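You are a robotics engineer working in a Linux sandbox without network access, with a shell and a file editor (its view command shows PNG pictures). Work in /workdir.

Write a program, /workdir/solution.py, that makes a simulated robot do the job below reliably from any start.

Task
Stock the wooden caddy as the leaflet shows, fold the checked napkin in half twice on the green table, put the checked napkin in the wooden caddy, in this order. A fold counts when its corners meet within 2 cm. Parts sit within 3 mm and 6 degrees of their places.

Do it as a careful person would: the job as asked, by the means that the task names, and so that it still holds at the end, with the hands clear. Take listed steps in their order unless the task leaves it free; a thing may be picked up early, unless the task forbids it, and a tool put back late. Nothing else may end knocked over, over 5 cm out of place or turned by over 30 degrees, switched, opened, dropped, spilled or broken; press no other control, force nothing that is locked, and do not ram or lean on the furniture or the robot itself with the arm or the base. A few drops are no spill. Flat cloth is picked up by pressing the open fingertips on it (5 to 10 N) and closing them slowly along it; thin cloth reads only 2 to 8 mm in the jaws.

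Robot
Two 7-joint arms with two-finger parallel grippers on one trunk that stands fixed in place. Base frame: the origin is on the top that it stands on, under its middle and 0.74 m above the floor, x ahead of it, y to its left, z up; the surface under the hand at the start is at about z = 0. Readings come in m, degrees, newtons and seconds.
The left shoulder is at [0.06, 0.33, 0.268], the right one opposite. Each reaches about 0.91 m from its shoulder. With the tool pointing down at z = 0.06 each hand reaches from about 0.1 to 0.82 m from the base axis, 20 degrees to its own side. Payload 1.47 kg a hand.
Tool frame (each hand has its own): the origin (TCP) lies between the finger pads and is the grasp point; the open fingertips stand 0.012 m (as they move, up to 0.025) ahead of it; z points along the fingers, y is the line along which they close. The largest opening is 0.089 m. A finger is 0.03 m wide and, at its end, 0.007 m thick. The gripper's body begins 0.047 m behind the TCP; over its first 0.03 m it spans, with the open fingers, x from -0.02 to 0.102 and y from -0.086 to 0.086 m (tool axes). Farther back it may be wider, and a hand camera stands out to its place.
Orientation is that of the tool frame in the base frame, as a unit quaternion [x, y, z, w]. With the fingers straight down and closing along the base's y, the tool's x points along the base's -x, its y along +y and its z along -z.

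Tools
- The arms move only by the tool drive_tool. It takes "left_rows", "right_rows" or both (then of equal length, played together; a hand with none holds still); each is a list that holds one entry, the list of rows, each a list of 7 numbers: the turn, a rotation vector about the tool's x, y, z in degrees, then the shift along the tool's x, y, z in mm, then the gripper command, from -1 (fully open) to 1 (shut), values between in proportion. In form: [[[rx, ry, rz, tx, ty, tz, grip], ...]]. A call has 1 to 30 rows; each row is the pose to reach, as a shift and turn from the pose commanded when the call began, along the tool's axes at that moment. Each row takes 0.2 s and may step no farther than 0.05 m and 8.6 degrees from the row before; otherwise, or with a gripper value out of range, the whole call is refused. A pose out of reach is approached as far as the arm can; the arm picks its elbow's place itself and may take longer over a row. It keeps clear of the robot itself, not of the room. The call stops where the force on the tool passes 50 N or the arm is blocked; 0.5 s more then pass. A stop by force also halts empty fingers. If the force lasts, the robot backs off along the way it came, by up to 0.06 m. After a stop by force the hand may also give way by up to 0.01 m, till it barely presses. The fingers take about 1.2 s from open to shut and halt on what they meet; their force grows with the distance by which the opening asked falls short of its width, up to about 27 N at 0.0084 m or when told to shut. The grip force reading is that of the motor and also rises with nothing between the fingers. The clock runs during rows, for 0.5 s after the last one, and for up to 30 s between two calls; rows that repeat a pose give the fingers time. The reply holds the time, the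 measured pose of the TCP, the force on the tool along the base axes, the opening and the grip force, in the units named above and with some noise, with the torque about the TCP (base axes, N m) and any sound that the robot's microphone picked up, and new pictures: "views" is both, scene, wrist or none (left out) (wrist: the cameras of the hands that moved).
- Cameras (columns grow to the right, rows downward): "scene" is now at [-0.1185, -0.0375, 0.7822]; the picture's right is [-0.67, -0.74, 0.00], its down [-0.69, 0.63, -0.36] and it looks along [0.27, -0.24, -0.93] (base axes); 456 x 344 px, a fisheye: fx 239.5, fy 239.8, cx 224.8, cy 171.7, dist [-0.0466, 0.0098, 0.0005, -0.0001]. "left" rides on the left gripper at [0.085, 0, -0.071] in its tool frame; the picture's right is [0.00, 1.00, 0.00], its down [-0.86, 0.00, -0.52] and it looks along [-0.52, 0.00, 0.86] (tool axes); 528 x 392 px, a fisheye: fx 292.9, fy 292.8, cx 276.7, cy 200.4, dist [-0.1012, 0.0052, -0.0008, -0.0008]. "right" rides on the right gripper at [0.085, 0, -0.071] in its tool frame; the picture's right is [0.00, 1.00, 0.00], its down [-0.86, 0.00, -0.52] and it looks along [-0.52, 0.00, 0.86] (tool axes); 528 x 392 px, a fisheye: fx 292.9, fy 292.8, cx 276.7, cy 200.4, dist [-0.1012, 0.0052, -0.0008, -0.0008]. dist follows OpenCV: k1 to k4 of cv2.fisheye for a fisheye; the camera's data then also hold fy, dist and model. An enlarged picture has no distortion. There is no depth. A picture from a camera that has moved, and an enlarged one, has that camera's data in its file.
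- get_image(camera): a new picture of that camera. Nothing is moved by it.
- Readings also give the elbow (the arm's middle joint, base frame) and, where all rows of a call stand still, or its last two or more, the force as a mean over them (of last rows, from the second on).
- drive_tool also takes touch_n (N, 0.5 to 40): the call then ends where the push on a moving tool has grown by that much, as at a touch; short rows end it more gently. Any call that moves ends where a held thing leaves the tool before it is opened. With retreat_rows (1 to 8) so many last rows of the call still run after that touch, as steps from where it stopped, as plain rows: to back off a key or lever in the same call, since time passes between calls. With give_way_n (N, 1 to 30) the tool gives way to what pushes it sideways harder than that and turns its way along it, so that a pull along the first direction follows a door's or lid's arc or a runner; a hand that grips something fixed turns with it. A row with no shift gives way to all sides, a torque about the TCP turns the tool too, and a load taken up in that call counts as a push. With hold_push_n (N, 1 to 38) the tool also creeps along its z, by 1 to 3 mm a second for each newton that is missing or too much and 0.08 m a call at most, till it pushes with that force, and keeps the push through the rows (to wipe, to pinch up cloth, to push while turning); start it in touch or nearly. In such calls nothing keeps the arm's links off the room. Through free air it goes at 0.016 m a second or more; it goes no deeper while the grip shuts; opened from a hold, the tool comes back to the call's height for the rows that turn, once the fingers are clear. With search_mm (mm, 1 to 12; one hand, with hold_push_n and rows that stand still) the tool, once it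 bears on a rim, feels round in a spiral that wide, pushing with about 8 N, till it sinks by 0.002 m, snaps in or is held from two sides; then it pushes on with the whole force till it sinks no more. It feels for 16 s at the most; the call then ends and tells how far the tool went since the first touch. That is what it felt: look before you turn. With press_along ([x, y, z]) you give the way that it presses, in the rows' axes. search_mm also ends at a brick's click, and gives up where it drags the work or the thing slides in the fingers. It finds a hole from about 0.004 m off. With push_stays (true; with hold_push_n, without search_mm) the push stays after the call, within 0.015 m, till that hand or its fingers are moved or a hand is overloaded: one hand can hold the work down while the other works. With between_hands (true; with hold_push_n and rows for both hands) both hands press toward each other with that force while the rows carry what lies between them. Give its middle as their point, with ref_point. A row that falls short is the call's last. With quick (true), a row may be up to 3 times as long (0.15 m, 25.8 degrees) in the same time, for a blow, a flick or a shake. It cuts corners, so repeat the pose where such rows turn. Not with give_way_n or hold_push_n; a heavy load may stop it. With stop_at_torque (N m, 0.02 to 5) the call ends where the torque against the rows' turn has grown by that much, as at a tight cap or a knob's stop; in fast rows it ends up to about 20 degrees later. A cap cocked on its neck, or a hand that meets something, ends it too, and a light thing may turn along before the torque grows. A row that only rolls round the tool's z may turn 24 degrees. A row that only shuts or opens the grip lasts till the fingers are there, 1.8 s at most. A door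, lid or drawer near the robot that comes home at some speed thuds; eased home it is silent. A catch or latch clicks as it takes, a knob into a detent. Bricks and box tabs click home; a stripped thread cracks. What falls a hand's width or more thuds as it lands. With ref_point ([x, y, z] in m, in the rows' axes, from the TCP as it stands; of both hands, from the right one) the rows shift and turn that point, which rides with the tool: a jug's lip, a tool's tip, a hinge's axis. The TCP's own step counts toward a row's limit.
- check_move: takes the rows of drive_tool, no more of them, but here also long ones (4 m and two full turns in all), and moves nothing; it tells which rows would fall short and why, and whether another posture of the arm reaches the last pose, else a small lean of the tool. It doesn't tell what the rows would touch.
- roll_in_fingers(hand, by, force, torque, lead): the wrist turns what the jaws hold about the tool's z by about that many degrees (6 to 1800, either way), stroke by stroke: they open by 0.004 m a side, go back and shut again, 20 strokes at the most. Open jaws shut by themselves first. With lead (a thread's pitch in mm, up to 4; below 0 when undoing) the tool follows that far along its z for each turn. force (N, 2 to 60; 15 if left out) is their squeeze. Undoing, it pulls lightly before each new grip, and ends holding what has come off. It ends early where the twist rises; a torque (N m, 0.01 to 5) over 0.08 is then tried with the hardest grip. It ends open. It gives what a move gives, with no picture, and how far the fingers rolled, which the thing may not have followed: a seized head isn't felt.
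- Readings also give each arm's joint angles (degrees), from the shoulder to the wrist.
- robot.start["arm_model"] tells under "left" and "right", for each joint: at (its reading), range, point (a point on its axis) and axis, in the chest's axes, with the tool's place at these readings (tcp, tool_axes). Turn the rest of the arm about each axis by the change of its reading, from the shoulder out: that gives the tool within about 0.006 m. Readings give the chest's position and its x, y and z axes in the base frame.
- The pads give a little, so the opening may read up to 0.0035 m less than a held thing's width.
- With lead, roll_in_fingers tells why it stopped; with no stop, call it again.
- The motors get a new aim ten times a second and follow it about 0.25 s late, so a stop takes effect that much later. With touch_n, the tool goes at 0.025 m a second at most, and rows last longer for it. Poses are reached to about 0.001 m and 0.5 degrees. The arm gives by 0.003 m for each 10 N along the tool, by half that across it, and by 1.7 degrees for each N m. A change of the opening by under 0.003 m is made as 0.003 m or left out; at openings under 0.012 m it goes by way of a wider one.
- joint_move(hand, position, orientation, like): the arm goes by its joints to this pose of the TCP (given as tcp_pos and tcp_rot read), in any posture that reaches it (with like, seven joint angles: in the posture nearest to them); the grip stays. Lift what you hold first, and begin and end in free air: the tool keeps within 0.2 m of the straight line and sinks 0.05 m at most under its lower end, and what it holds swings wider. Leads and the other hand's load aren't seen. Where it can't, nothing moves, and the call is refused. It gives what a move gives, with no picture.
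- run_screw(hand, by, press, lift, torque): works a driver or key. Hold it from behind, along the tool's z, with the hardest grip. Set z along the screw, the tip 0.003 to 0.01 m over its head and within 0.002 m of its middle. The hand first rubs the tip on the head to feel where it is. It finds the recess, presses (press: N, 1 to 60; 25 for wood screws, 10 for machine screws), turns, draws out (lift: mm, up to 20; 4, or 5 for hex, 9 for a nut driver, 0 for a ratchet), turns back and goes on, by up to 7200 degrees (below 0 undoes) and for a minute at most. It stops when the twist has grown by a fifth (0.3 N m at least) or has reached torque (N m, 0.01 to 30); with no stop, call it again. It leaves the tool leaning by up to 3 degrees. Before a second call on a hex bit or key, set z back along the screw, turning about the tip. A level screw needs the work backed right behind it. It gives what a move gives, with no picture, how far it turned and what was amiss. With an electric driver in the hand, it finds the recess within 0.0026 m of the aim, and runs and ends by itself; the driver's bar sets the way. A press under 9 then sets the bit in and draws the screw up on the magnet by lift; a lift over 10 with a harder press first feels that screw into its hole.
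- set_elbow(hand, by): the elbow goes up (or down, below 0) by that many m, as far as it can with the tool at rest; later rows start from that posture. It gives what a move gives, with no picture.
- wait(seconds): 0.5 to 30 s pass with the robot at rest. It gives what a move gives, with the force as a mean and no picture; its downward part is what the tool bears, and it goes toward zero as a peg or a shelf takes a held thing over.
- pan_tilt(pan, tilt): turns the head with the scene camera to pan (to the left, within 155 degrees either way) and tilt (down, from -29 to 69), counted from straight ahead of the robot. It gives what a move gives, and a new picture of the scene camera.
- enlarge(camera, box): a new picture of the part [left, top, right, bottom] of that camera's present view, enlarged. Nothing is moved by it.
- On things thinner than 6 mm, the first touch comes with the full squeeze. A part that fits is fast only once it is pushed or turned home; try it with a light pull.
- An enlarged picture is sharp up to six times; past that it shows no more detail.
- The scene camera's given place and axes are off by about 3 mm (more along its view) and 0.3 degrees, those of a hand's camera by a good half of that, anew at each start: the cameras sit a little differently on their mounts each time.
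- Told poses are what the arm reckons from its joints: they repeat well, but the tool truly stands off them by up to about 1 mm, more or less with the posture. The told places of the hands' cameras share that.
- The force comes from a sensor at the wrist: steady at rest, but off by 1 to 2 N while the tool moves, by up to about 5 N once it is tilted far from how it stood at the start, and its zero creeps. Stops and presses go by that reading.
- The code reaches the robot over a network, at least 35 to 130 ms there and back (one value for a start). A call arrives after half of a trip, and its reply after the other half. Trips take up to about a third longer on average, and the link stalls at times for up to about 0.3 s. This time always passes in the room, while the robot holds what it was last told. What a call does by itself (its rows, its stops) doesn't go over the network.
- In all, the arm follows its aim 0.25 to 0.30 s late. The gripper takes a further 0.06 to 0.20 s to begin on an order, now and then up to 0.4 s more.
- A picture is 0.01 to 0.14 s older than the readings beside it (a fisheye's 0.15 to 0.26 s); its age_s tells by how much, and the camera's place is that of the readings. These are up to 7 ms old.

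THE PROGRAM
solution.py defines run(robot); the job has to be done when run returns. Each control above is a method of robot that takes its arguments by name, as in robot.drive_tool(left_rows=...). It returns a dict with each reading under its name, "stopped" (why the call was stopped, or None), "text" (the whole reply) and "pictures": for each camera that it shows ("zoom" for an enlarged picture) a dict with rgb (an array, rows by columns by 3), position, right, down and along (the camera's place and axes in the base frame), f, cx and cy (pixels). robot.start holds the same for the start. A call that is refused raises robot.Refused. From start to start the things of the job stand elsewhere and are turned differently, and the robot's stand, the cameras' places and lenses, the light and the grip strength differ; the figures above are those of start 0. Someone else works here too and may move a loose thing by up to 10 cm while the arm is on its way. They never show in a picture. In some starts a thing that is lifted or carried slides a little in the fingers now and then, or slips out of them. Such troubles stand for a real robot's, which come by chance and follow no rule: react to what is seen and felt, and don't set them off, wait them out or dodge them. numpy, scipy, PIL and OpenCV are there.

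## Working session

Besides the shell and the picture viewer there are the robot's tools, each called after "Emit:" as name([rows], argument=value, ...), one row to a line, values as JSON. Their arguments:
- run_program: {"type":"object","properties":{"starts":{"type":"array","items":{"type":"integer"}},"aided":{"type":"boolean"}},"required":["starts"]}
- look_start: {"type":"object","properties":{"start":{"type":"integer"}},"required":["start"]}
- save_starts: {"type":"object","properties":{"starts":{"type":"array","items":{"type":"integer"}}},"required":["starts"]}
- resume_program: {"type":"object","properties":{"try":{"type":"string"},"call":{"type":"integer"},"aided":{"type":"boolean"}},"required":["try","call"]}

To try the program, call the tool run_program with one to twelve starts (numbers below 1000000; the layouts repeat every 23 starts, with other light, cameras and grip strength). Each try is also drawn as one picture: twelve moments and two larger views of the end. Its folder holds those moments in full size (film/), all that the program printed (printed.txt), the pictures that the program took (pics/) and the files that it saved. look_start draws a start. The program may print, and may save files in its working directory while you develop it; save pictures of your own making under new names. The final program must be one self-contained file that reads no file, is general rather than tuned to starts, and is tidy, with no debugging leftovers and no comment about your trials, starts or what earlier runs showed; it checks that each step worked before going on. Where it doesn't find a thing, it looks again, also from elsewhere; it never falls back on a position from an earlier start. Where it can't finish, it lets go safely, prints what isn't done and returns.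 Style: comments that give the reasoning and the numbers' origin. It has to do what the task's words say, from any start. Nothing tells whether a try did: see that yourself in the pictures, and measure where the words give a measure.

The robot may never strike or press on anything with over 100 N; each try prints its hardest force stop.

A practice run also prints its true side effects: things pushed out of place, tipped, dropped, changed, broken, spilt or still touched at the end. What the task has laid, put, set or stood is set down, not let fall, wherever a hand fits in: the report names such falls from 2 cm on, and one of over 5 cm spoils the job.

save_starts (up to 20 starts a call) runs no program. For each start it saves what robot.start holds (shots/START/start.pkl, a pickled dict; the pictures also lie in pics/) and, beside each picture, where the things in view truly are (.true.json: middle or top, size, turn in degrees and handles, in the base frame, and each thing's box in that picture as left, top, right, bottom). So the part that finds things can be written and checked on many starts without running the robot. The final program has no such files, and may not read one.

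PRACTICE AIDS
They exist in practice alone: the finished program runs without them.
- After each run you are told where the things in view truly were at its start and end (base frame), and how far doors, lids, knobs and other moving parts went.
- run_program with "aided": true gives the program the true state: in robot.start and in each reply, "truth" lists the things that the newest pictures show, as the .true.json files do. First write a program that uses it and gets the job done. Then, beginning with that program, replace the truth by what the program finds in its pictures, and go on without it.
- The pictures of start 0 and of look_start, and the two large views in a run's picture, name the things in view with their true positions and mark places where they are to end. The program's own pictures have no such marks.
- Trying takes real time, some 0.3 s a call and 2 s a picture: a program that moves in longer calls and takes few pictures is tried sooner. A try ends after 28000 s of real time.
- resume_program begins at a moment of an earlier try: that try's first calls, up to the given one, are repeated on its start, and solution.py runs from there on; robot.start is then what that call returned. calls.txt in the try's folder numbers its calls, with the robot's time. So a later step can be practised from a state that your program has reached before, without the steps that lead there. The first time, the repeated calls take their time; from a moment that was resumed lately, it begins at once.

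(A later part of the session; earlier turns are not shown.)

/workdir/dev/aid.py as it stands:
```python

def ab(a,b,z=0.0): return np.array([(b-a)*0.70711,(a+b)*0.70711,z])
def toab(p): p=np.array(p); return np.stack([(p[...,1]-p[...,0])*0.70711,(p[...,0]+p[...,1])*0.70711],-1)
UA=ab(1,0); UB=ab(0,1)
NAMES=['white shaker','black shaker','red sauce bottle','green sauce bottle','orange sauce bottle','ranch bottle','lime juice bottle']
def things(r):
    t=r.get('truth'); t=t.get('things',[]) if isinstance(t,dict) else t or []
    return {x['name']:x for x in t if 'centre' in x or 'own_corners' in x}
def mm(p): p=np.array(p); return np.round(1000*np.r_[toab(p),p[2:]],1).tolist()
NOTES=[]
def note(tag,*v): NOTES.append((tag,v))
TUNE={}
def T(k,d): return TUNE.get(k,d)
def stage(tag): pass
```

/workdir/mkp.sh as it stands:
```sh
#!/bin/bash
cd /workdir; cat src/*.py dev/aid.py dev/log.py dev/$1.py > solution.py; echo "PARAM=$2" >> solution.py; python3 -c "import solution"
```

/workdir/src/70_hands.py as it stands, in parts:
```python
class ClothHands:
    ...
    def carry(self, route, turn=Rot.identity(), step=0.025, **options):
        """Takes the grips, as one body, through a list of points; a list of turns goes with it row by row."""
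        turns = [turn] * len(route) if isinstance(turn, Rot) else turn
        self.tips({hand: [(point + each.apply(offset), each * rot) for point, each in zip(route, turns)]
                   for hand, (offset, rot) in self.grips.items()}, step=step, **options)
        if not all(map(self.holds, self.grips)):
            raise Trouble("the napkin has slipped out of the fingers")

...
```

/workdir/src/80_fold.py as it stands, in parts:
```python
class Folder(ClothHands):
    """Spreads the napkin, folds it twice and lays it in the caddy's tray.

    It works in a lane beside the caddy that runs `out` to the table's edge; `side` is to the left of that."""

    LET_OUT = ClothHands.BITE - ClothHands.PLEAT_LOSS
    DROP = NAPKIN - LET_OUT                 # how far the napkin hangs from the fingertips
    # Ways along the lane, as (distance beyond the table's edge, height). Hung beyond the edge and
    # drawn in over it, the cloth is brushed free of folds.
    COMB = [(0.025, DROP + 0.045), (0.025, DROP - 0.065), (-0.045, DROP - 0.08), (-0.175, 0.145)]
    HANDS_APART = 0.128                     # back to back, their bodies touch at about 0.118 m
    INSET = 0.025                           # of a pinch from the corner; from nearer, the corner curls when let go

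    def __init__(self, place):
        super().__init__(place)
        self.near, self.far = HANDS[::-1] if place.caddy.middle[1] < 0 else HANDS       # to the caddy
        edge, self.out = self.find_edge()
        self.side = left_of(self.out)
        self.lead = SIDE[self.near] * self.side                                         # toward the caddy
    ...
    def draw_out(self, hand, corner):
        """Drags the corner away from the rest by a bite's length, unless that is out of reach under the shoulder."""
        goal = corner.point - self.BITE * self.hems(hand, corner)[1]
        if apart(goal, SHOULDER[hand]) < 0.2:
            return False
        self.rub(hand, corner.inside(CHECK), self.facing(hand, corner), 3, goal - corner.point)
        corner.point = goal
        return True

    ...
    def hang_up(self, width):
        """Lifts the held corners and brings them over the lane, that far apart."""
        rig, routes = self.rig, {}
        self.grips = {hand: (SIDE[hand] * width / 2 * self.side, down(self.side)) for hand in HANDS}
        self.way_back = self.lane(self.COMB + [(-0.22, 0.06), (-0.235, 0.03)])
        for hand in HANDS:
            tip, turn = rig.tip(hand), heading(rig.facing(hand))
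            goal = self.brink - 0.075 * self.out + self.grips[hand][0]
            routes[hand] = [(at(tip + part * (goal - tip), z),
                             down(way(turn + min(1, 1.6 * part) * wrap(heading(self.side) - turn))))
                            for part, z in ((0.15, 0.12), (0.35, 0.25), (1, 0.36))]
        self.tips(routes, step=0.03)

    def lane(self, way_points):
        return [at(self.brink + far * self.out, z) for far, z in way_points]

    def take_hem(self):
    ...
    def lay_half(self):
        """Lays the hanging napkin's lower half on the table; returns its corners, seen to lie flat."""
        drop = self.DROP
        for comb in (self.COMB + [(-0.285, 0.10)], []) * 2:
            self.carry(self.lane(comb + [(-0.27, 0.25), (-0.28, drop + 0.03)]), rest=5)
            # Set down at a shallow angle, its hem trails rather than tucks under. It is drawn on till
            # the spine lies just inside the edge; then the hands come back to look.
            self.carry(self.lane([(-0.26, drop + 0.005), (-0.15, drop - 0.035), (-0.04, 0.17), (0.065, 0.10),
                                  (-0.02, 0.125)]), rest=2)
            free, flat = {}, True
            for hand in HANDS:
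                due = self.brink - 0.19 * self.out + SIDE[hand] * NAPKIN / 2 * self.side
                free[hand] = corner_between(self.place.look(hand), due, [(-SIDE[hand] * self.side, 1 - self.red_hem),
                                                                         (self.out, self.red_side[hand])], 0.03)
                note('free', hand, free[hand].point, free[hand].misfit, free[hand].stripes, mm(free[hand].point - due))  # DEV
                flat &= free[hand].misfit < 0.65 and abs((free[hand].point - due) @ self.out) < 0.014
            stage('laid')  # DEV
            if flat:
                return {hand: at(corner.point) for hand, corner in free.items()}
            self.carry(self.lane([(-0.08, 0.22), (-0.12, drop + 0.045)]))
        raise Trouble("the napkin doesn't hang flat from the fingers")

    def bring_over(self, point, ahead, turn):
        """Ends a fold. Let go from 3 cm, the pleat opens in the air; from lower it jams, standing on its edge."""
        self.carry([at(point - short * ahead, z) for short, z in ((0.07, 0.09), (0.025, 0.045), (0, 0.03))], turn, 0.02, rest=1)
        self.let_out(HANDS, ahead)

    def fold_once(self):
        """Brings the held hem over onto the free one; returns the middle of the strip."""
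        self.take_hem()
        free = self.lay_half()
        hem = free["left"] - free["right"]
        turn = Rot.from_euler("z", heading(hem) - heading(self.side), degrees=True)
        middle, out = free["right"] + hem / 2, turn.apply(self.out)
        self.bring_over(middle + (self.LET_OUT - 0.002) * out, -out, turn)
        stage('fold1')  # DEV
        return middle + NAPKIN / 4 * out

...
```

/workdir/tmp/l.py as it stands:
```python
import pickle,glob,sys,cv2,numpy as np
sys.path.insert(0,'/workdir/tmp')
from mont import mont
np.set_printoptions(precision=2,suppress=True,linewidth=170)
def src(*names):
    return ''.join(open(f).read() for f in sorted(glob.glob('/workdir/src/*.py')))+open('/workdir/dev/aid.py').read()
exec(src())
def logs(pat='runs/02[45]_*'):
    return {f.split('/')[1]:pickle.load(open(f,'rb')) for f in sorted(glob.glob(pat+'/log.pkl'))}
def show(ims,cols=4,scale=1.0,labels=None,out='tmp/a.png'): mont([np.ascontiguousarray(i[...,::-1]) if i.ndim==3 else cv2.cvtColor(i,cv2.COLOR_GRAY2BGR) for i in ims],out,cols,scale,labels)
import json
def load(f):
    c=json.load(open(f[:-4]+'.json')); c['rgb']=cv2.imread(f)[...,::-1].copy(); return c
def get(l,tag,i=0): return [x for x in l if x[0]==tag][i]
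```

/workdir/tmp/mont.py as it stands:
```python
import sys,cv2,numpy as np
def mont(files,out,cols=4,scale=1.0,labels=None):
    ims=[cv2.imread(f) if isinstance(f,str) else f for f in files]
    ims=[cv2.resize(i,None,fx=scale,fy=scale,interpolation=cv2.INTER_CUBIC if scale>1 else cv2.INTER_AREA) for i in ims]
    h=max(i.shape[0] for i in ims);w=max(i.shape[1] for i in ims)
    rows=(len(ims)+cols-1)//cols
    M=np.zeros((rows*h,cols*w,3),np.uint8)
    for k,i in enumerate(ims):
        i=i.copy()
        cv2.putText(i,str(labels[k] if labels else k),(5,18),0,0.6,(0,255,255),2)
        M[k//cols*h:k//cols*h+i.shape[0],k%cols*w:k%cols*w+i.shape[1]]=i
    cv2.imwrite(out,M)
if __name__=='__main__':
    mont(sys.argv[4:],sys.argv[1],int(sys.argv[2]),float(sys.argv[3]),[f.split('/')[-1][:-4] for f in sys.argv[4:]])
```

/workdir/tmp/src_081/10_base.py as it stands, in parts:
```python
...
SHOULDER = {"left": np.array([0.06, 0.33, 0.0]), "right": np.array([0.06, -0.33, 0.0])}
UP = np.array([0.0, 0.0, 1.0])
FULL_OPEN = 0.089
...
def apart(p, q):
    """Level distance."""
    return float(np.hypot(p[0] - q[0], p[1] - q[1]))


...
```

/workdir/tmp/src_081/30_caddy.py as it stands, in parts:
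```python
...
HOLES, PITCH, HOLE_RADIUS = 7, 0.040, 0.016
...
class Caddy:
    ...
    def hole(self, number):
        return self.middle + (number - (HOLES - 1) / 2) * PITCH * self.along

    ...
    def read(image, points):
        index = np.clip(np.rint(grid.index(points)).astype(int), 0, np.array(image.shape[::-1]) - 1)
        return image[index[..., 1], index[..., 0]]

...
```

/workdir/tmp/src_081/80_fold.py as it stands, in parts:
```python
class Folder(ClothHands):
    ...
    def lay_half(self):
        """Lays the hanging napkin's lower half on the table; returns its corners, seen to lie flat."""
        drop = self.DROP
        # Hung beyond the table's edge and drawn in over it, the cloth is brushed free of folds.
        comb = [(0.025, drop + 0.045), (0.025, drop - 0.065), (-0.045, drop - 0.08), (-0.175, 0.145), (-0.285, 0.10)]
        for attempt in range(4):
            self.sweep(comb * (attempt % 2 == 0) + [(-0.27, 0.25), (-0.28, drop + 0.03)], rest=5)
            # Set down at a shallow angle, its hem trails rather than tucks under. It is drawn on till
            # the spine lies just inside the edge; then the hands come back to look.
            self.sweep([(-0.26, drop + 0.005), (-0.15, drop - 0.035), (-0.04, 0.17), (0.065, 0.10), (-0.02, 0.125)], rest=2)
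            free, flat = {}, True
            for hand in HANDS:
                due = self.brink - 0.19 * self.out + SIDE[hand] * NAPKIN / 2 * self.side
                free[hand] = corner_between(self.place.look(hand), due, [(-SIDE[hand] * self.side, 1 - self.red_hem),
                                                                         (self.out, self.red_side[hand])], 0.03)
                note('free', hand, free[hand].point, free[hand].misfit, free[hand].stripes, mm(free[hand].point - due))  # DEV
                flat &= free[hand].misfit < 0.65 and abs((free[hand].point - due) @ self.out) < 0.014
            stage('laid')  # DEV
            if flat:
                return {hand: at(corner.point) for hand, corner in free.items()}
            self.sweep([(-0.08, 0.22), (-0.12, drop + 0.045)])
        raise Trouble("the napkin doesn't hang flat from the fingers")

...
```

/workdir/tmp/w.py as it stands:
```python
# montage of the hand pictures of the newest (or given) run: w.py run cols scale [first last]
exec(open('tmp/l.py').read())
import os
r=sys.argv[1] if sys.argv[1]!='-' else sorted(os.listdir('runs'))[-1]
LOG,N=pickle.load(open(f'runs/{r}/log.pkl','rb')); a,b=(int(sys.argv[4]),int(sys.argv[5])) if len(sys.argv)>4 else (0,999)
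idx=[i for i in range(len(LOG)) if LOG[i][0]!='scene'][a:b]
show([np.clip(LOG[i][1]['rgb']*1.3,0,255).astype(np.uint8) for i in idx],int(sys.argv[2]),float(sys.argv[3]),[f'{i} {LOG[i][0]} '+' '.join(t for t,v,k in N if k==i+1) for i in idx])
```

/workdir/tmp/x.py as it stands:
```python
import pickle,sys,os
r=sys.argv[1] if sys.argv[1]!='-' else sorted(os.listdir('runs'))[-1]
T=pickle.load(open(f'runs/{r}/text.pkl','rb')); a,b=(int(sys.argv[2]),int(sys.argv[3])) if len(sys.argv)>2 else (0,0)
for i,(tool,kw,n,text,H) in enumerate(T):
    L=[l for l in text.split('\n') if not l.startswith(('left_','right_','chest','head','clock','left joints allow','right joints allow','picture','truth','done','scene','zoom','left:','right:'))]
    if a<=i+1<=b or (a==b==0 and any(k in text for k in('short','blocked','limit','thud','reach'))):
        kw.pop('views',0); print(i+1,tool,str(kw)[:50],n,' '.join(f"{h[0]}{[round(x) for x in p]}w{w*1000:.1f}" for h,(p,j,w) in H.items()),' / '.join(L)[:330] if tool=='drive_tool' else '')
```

Emit:
resume_program(try="082_start100", call=289, aided=true)

```text
start 100: the program ran to its end; ended at 622 s after 130 calls; force stops 0; side effects: none; picture: runs/084_start100/film.png
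truly, at the start (base frame, m): white shaker middle [0.717, -0.297, 0.048], turned 135.0 degrees; black shaker middle [0.674, -0.419, 0.048], turned 135.0 degrees; red sauce bottle middle [0.552, -0.462, 0.055], turned 135.0 degrees; green sauce bottle middle [0.729, -0.364, 0.055], turned 135.0 degrees; orange sauce bottle middle [0.607, -0.407, 0.055], turned 135.0 degrees; ranch bottle middle [0.662, -0.352, 0.055], turned 135.0 degrees; lime juice bottle middle [0.619, -0.474, 0.055], turned 135.0 degrees; checked napkin middle [0.194, 0.027, 0.014], its own corners [[0.247, 0.031, 0.001], [0.231, -0.055, 0.004], [0.12, -0.092, 0.001], [0.168, 0.155, 0.001]], 35% lying open; green table top [0.214, -0.26, 0.0], turned 135.0 degrees; wooden caddy top [0.508, -0.227, 0.006], turned 135.0 degrees; table caddy leaflet middle [0.309, -0.598, 0.133], turned 115.0 degrees; wooden caddy middle [0.486, -0.249, 0.015], turned 135.0 degrees; bottle board middle [0.654, -0.399, 0.004], turned 135.0 degrees
truly, at the end (base frame, m): orange sauce bottle middle [0.366, -0.313, 0.055], turned 135.0 degrees; ranch bottle middle [0.338, -0.283, 0.055], turned 141.0 degrees; lime juice bottle middle [0.309, -0.256, 0.055], turned 134.0 degrees; checked napkin middle [0.27, 0.022, 0.002], its own corners [[0.275, 0.253, 0.008], [0.5, 0.013, 0.001], [0.257, -0.213, 0.001], [0.086, 0.069, 0.001]], 92% lying open; green table top [0.214, -0.26, 0.0], turned 135.0 degrees; wooden caddy top [0.508, -0.227, 0.006], turned 135.0 degrees; wooden caddy middle [0.486, -0.249, 0.015], turned 135.0 degrees; table caddy leaflet middle [0.309, -0.598, 0.133], turned 115.0 degrees
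P(346,181 0.88) rw2.3[28,28,9:-0.4] 
 opening@22 10,1 11,14 | lw2.0[14,13,6:0.5] 
 opening@32 8,5 11,19 | D275 
 opened@47 -1,-256 -4,-300 | cr(0.18 0.69) cr(0.19 0.35) cl(0.76 0.78) cl(0.35 0.38) short@73 AFRESH a hand doesn't reach its place cr(0.19 0.66) cl(0.36 0.36) short@92 AFRESH a hand doesn't reach its place cr(0.20 0.66) cl(0.36 0.36) short@111 AFRESH a hand doesn't reach its place cr(0.20 0.67) cl(0.36 0.37) short@130 AFRESH a hand doesn't reach its place TROUBLE a hand doesn't reach its place elb-354@94 real 246
```

View /workdir/runs/084_start100/film.png

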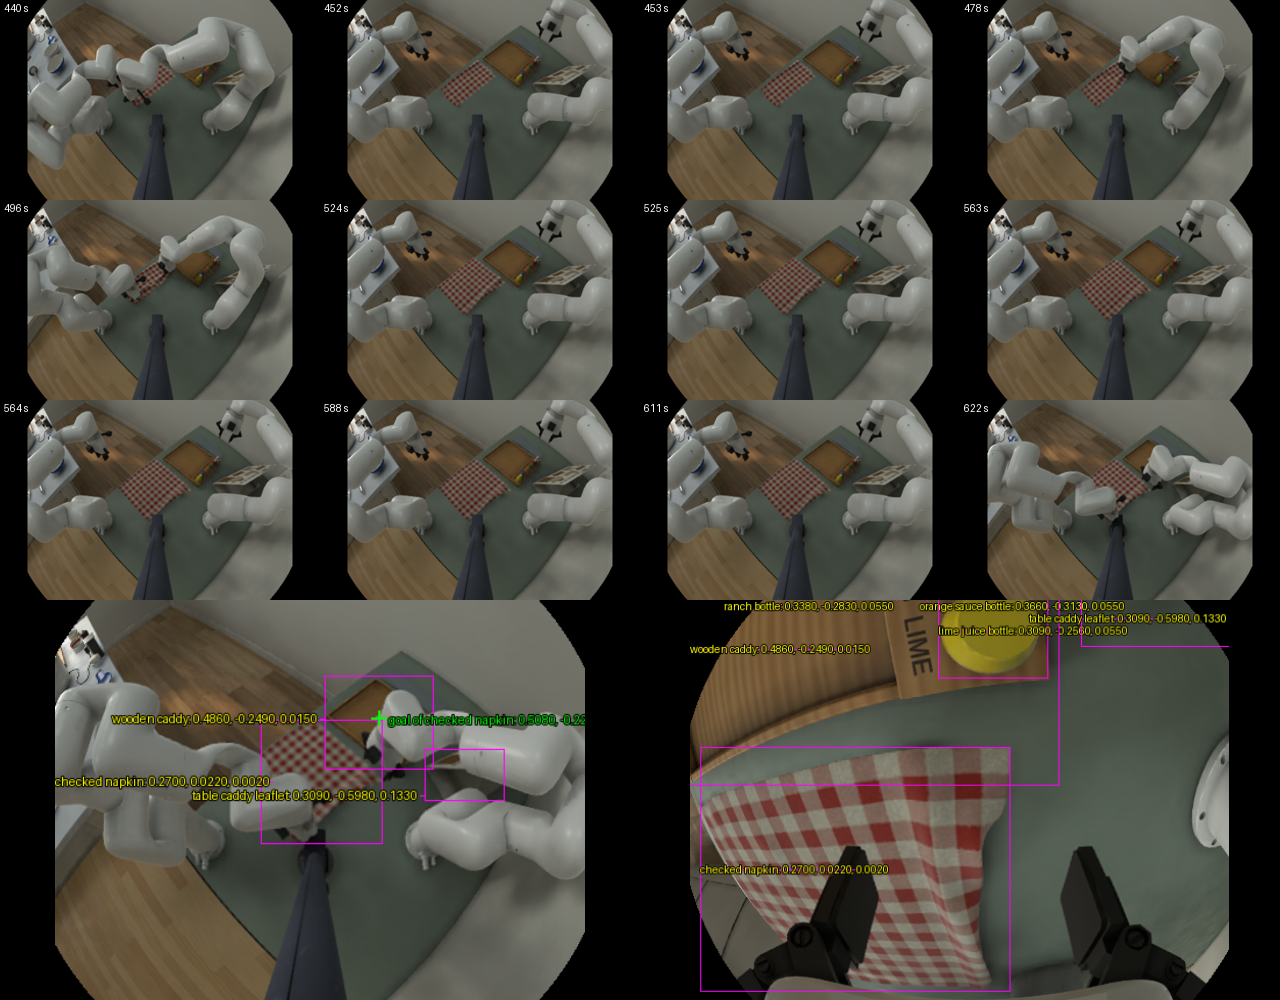

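```bash
cd /workdir && python3 tmp/x.py 084_start100 53 76 | cut -c1-330; python3 - <<'EOF'
exec(open('tmp/l.py').read())
LOG,N=pickle.load(open('runs/084_start100/log.pkl','rb'))
for t,v,k in N:
    if t in('opening','opened'): print(t,[np.round(mm(c)).tolist() for c in v])
EOF
```

```text
53 get_image {'camera': 'scene'} [] l[-43, 467, 240]w50.2 r[-552, 43, 340]w50.2 
54 enlarge {'camera': 'scene', 'box': [133, 77, 288, 216]} [] l[-43, 467, 240]w50.2 r[-552, 43, 340]w50.2 
55 joint_move {'hand': 'right', 'position': [0.4153996971973013, [] l[-42, 467, 240]w50.2 r[-396, 192, 170]w50.2 
56 drive_tool {} [6] l[-43, 467, 240]w50.2 r[-325, 116, 95]w79.9 
57 get_image {'camera': 'right'} [] l[-43, 467, 240]w50.2 r[-325, 116, 95]w79.9 
58 drive_tool {} [3] l[-43, 467, 240]w50.2 r[-333, 112, 33]w13.9 
59 drive_tool {'hold_push_n': 3} [7] l[-43, 467, 240]w50.2 r[-333, 111, 26]w12.9 
60 drive_tool {'hold_push_n': 3} [6] l[-43, 467, 240]w50.2 r[-333, 72, 27]w12.9 
61 drive_tool {} [2] l[-42, 467, 240]w50.2 r[-333, 72, 75]w12.9 
62 drive_tool {} [3] l[-42, 467, 240]w50.2 r[-324, 72, 96]w75.6 
63 get_image {'camera': 'right'} [] l[-42, 467, 240]w50.2 r[-324, 72, 96]w75.6 
64 joint_move {'hand': 'left', 'position': [0.16721292566907076, [] l[-121, 115, 170]w50.2 r[-324, 72, 96]w79.5 
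65 drive_tool {} [6] l[-25, 137, 96]w79.9 r[-324, 72, 96]w79.5 
66 get_image {'camera': 'left'} [] l[-25, 137, 96]w79.9 r[-324, 72, 96]w79.5 
67 drive_tool {} [6] l[-27, 136, 32]w12.9 r[-324, 72, 96]w79.5 
68 drive_tool {'hold_push_n': 3} [7] l[-27, 136, 27]w12.9 r[-324, 72, 96]w79.5 
69 drive_tool {'hold_push_n': 3} [5] l[-15, 98, 27]w12.9 r[-324, 72, 96]w79.5 
70 drive_tool {} [2] l[-14, 98, 76]w12.9 r[-324, 72, 96]w79.5 
71 drive_tool {} [3] l[-4, 101, 94]w77.9 r[-324, 72, 96]w79.5 
72 get_image {'camera': 'left'} [] l[-4, 101, 94]w77.9 r[-324, 72, 96]w79.5 
73 drive_tool {} [7] l[-27, 92, 68]w45.5 r[-324, 72, 96]w79.5 left hand out of reach, approached as far as the arm can: row 4 (row 4: the arm would meet the robot's body; short by 0.018 m and 0.0 degrees)
74 drive_tool {} [4, 4] l[-27, 92, 68]w49.5 r[-324, 72, 96]w49.5 
75 drive_tool {} [4, 4] l[-28, 92, 220]w49.5 r[-324, 72, 220]w49.5 
76 drive_tool {} [7] l[-28, 92, 220]w49.5 r[-552, 42, 339]w49.5 
opening [[-26.0, 182.0, 1.0], [-349.0, 210.0, 1.0], [-337.0, 224.0, 22.0], [-16.0, 184.0, 1.0]]
opening [[-22.0, 209.0, 1.0], [-348.0, 205.0, 1.0], [-337.0, 224.0, 22.0], [-14.0, 214.0, 1.0]]
opened [[-18.0, 403.0, -20.0], [-343.0, 394.0, -27.0], [-346.0, 93.0, 1.0], [-20.0, 147.0, 2.0]]
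```

```bash
cd /workdir && python3 - <<'EOF'
exec(open('tmp/l.py').read())
for d in sorted(glob.glob('runs/082*')):
    LOG,N=pickle.load(open(d+'/log.pkl','rb'))
    print([(v[0][0],np.round(v[1][:2],3).tolist(),round(float(np.hypot(*v[1][:2])),3)) for t,v,k in N if t=='corner'][:3])
p='src/80_fold.py'; s=open(p).read()
s=s.replace('''        self.way_back = self.lane(self.COMB + [(-0.22, 0.06), (-0.235, 0.03)])
''','''        # Heaped near the edge and with its hem drawn out, it can be taken up again.
        self.way_back = self.lane([(-0.06, self.DROP + 0.03), (-0.06, self.DROP - 0.08), (0, 0.15), (-0.1, 0.1), (-0.165, 0.03)])
''')
s=s.replace('''    # Ways along the lane, as (distance beyond the table's edge, height). Hung beyond the edge and
    # drawn in over it, the cloth is brushed free of folds.
    COMB = [(0.025, DROP + 0.045), (0.025, DROP - 0.065), (-0.045, DROP - 0.08), (-0.175, 0.145)]
''','')
s=s.replace('''        for comb in (self.COMB + [(-0.285, 0.10)], []) * 2:
            self.carry(self.lane(comb + [''','''        # Hung beyond the table's edge and drawn in over it, the cloth is brushed free of folds.
        comb = [(0.025, drop + 0.045), (0.025, drop - 0.065), (-0.045, drop - 0.08), (-0.175, 0.145), (-0.285, 0.10)]
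        for brushing in (comb, []) * 2:
            self.carry(self.lane(brushing + [''')
s=s.replace('''    def lane(self, way_points):
''','''    def lane(self, way_points):
        """Points over the lane's middle, from (distance beyond the table's edge, height)."""
''')
s=s.replace('''unless that is out of reach under the shoulder."""''','''unless the hand would have no room there."""''')
s=s.replace('''        if apart(goal, SHOULDER[hand]) < 0.2:
''','''        keep_off = [(SHOULDER[hand], 0.2), (MAST, 0.12)] + [(self.place.caddy.hole(n), 0.11) for n in range(HOLES)]
        if any(apart(goal, point) < room for point, room in keep_off):
''')
open(p,'w').write(s)
p='src/10_base.py'; s=open(p).read()
s=s.replace("UP = np.array","MAST = np.zeros(3)     # it carries the head\nUP = np.array",1)
open(p,'w').write(s)
EOF
./mk.sh e20
```

```text
[('r', [0.12, -0.09], 0.15), ('r', [0.083, -0.104], 0.133), ('l', [0.17, 0.156], 0.231)]
[('r', [0.12, -0.091], 0.15), ('r', [0.071, -0.119], 0.138), ('l', [0.169, 0.153], 0.228)]
[('r', [0.12, -0.09], 0.149), ('r', [0.071, -0.12], 0.14), ('l', [0.168, 0.154], 0.228)]
[('r', [0.12, -0.091], 0.151), ('r', [0.07, -0.119], 0.138), ('l', [0.169, 0.154], 0.229)]
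[('r', [0.121, -0.089], 0.15), ('r', [0.072, -0.119], 0.139), ('l', [0.167, 0.154], 0.227)]
[('r', [0.119, -0.089], 0.149), ('r', [0.071, -0.117], 0.137), ('l', [0.168, 0.153], 0.227)]
[('r', [0.12, -0.09], 0.15), ('r', [0.075, -0.12], 0.141), ('l', [0.169, 0.153], 0.228)]
[('r', [0.12, -0.09], 0.15), ('r', [0.071, -0.12], 0.14), ('l', [0.17, 0.154], 0.23)]
[('r', [0.121, -0.092], 0.152), ('r', [0.074, -0.121], 0.142), ('l', [0.168, 0.155], 0.228)]
[('r', [0.12, -0.09], 0.15), ('r', [0.07, -0.118], 0.137), ('l', [0.169, 0.152], 0.227)]
```

Emit:
resume_program(try="082_start100", call=289, aided=true)

```text
start 100: the program ran to its end; ended at 581 s after 102 calls; force stops 0; side effects: none; picture: runs/085_start100/film.png
truly, at the start (base frame, m): white shaker middle [0.717, -0.297, 0.048], turned 135.0 degrees; black shaker middle [0.674, -0.419, 0.048], turned 135.0 degrees; red sauce bottle middle [0.552, -0.462, 0.055], turned 135.0 degrees; green sauce bottle middle [0.729, -0.364, 0.055], turned 135.0 degrees; orange sauce bottle middle [0.607, -0.407, 0.055], turned 135.0 degrees; ranch bottle middle [0.662, -0.352, 0.055], turned 135.0 degrees; lime juice bottle middle [0.619, -0.474, 0.055], turned 135.0 degrees; checked napkin middle [0.194, 0.027, 0.014], its own corners [[0.247, 0.031, 0.001], [0.231, -0.055, 0.004], [0.12, -0.092, 0.001], [0.168, 0.155, 0.001]], 35% lying open; green table top [0.214, -0.26, 0.0], turned 135.0 degrees; wooden caddy top [0.508, -0.227, 0.006], turned 135.0 degrees; table caddy leaflet middle [0.309, -0.598, 0.133], turned 115.0 degrees; wooden caddy middle [0.486, -0.249, 0.015], turned 135.0 degrees; bottle board middle [0.654, -0.399, 0.004], turned 135.0 degrees
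truly, at the end (base frame, m): white shaker middle [0.479, -0.426, 0.048], turned 135.0 degrees; black shaker middle [0.45, -0.397, 0.048], turned 135.0 degrees; red sauce bottle middle [0.423, -0.37, 0.055], turned 135.0 degrees; green sauce bottle middle [0.395, -0.341, 0.055], turned 135.0 degrees; orange sauce bottle middle [0.366, -0.313, 0.055], turned 135.0 degrees; ranch bottle middle [0.338, -0.283, 0.055], turned 141.0 degrees; lime juice bottle middle [0.309, -0.256, 0.055], turned 134.0 degrees; checked napkin middle [0.303, 0.071, 0.005], its own corners [[0.151, 0.166, 0.008], [0.343, 0.021, 0.001], [0.4, -0.096, 0.001], [0.159, 0.138, 0.003]], 47% lying open; green table top [0.214, -0.26, 0.0], turned 135.0 degrees; wooden caddy top [0.508, -0.227, 0.006], turned 135.0 degrees; wooden caddy middle [0.486, -0.249, 0.015], turned 135.0 degrees; soup bowl middle [0.368, 0.679, 0.194], turned -135.0 degrees; bottle board middle [0.654, -0.399, 0.004], turned 135.0 degrees
P(347,181 0.88) rw2.3[27,27,-5:-0.3] 
 opening@22 9,2 4,-13 | lw2.6[18,22,11,-9,-4:0.1] 
 opening@34 3,0 1,-10 | D277 
 opened@50 -26,-14 -123,-42 | cr(0.82 0.79) AFRESH the napkin's corner isn't where I saw it cr(0.81 0.79) AFRESH the napkin's corner isn't where I saw it cr(0.82 0.79) AFRESH the napkin's corner isn't where I saw it cr(0.81 0.79) AFRESH the napkin's corner isn't where I saw it TROUBLE the napkin's corner isn't where I saw it elb-234@92 real 223
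```

```bash
cd /workdir && python3 tmp/w.py 085_start100 4 0.8 0 8; python3 - <<'EOF'
exec(open('tmp/l.py').read())
LOG,N=pickle.load(open('runs/085_start100/log.pkl','rb'))
for t,v,k in N:
    if t in('opening','opened'): print(t,[np.round(mm(c)).tolist() for c in v])
EOF
```

```text
opening [[-23.0, 183.0, 1.0], [-346.0, 222.0, 1.0], [-343.0, 209.0, 2.0], [-14.0, 185.0, 1.0]]
opening [[-13.0, 220.0, 1.0], [-342.0, 218.0, 1.0], [-340.0, 209.0, 1.0], [-11.0, 220.0, 10.0]]
opened [[11.0, 224.0, 8.0], [-228.0, 257.0, 1.0], [-351.0, 215.0, 1.0], [-15.0, 210.0, 3.0]]
```

View /workdir/tmp/a.png

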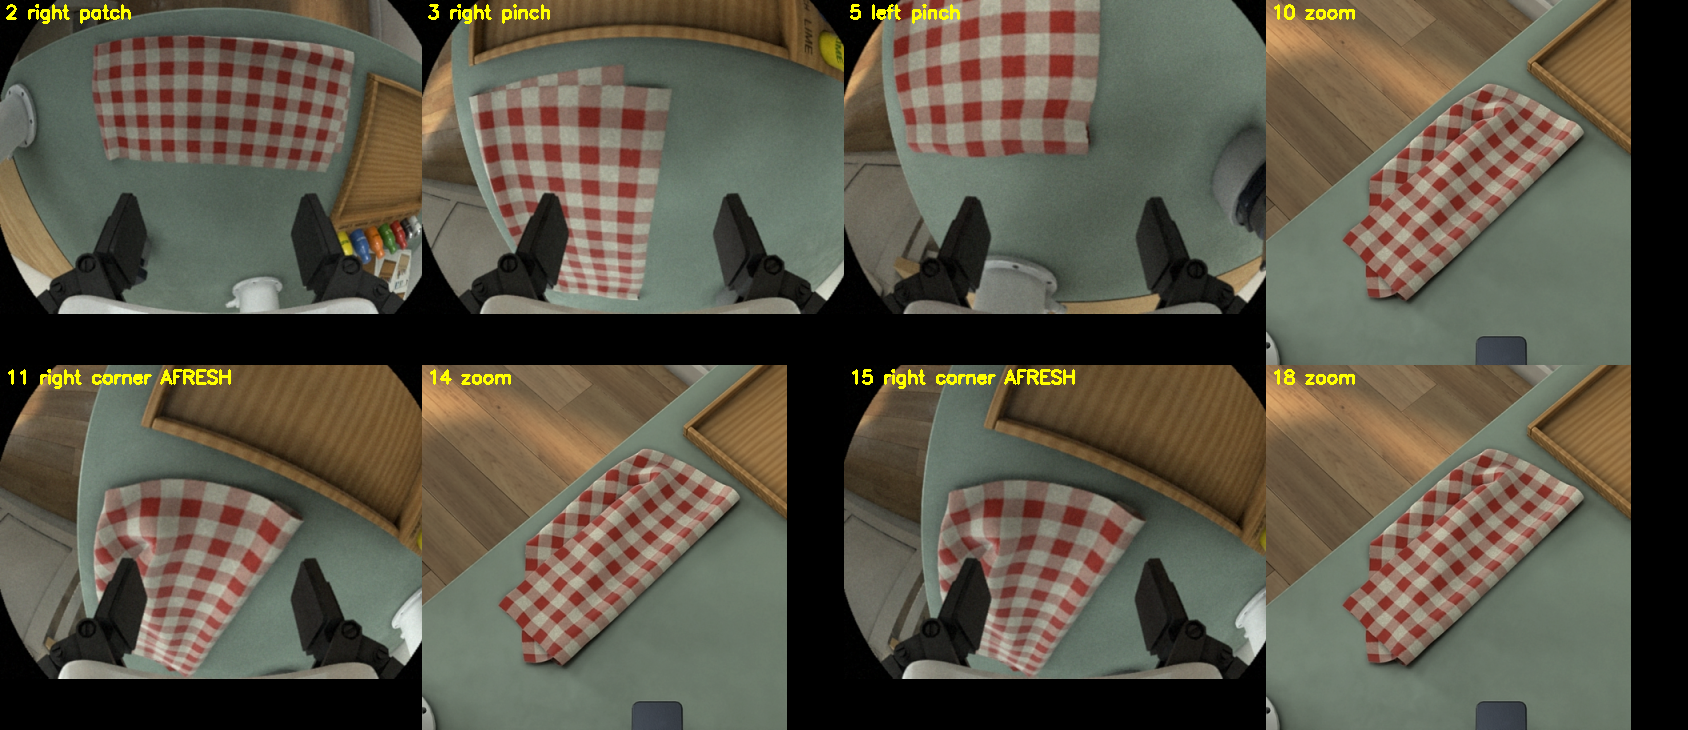

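```bash
cd /workdir && python3 - <<'EOF'
p='src/80_fold.py'; s=open(p).read()
s=s.replace('''        self.bring_over(middle + (self.LET_OUT - 0.002) * out, -out, turn)
''','''        self.bring_over(middle + (self.LET_OUT - 0.002) * out + T('recess', 0.003) * self.lead, -out, turn)
''')
open(p,'w').write(s)
EOF
./mkp.sh e4 "[dict(attempts=1,recess=0.003),dict(attempts=1,recess=0.006)]"
```

```text
(no output)
```

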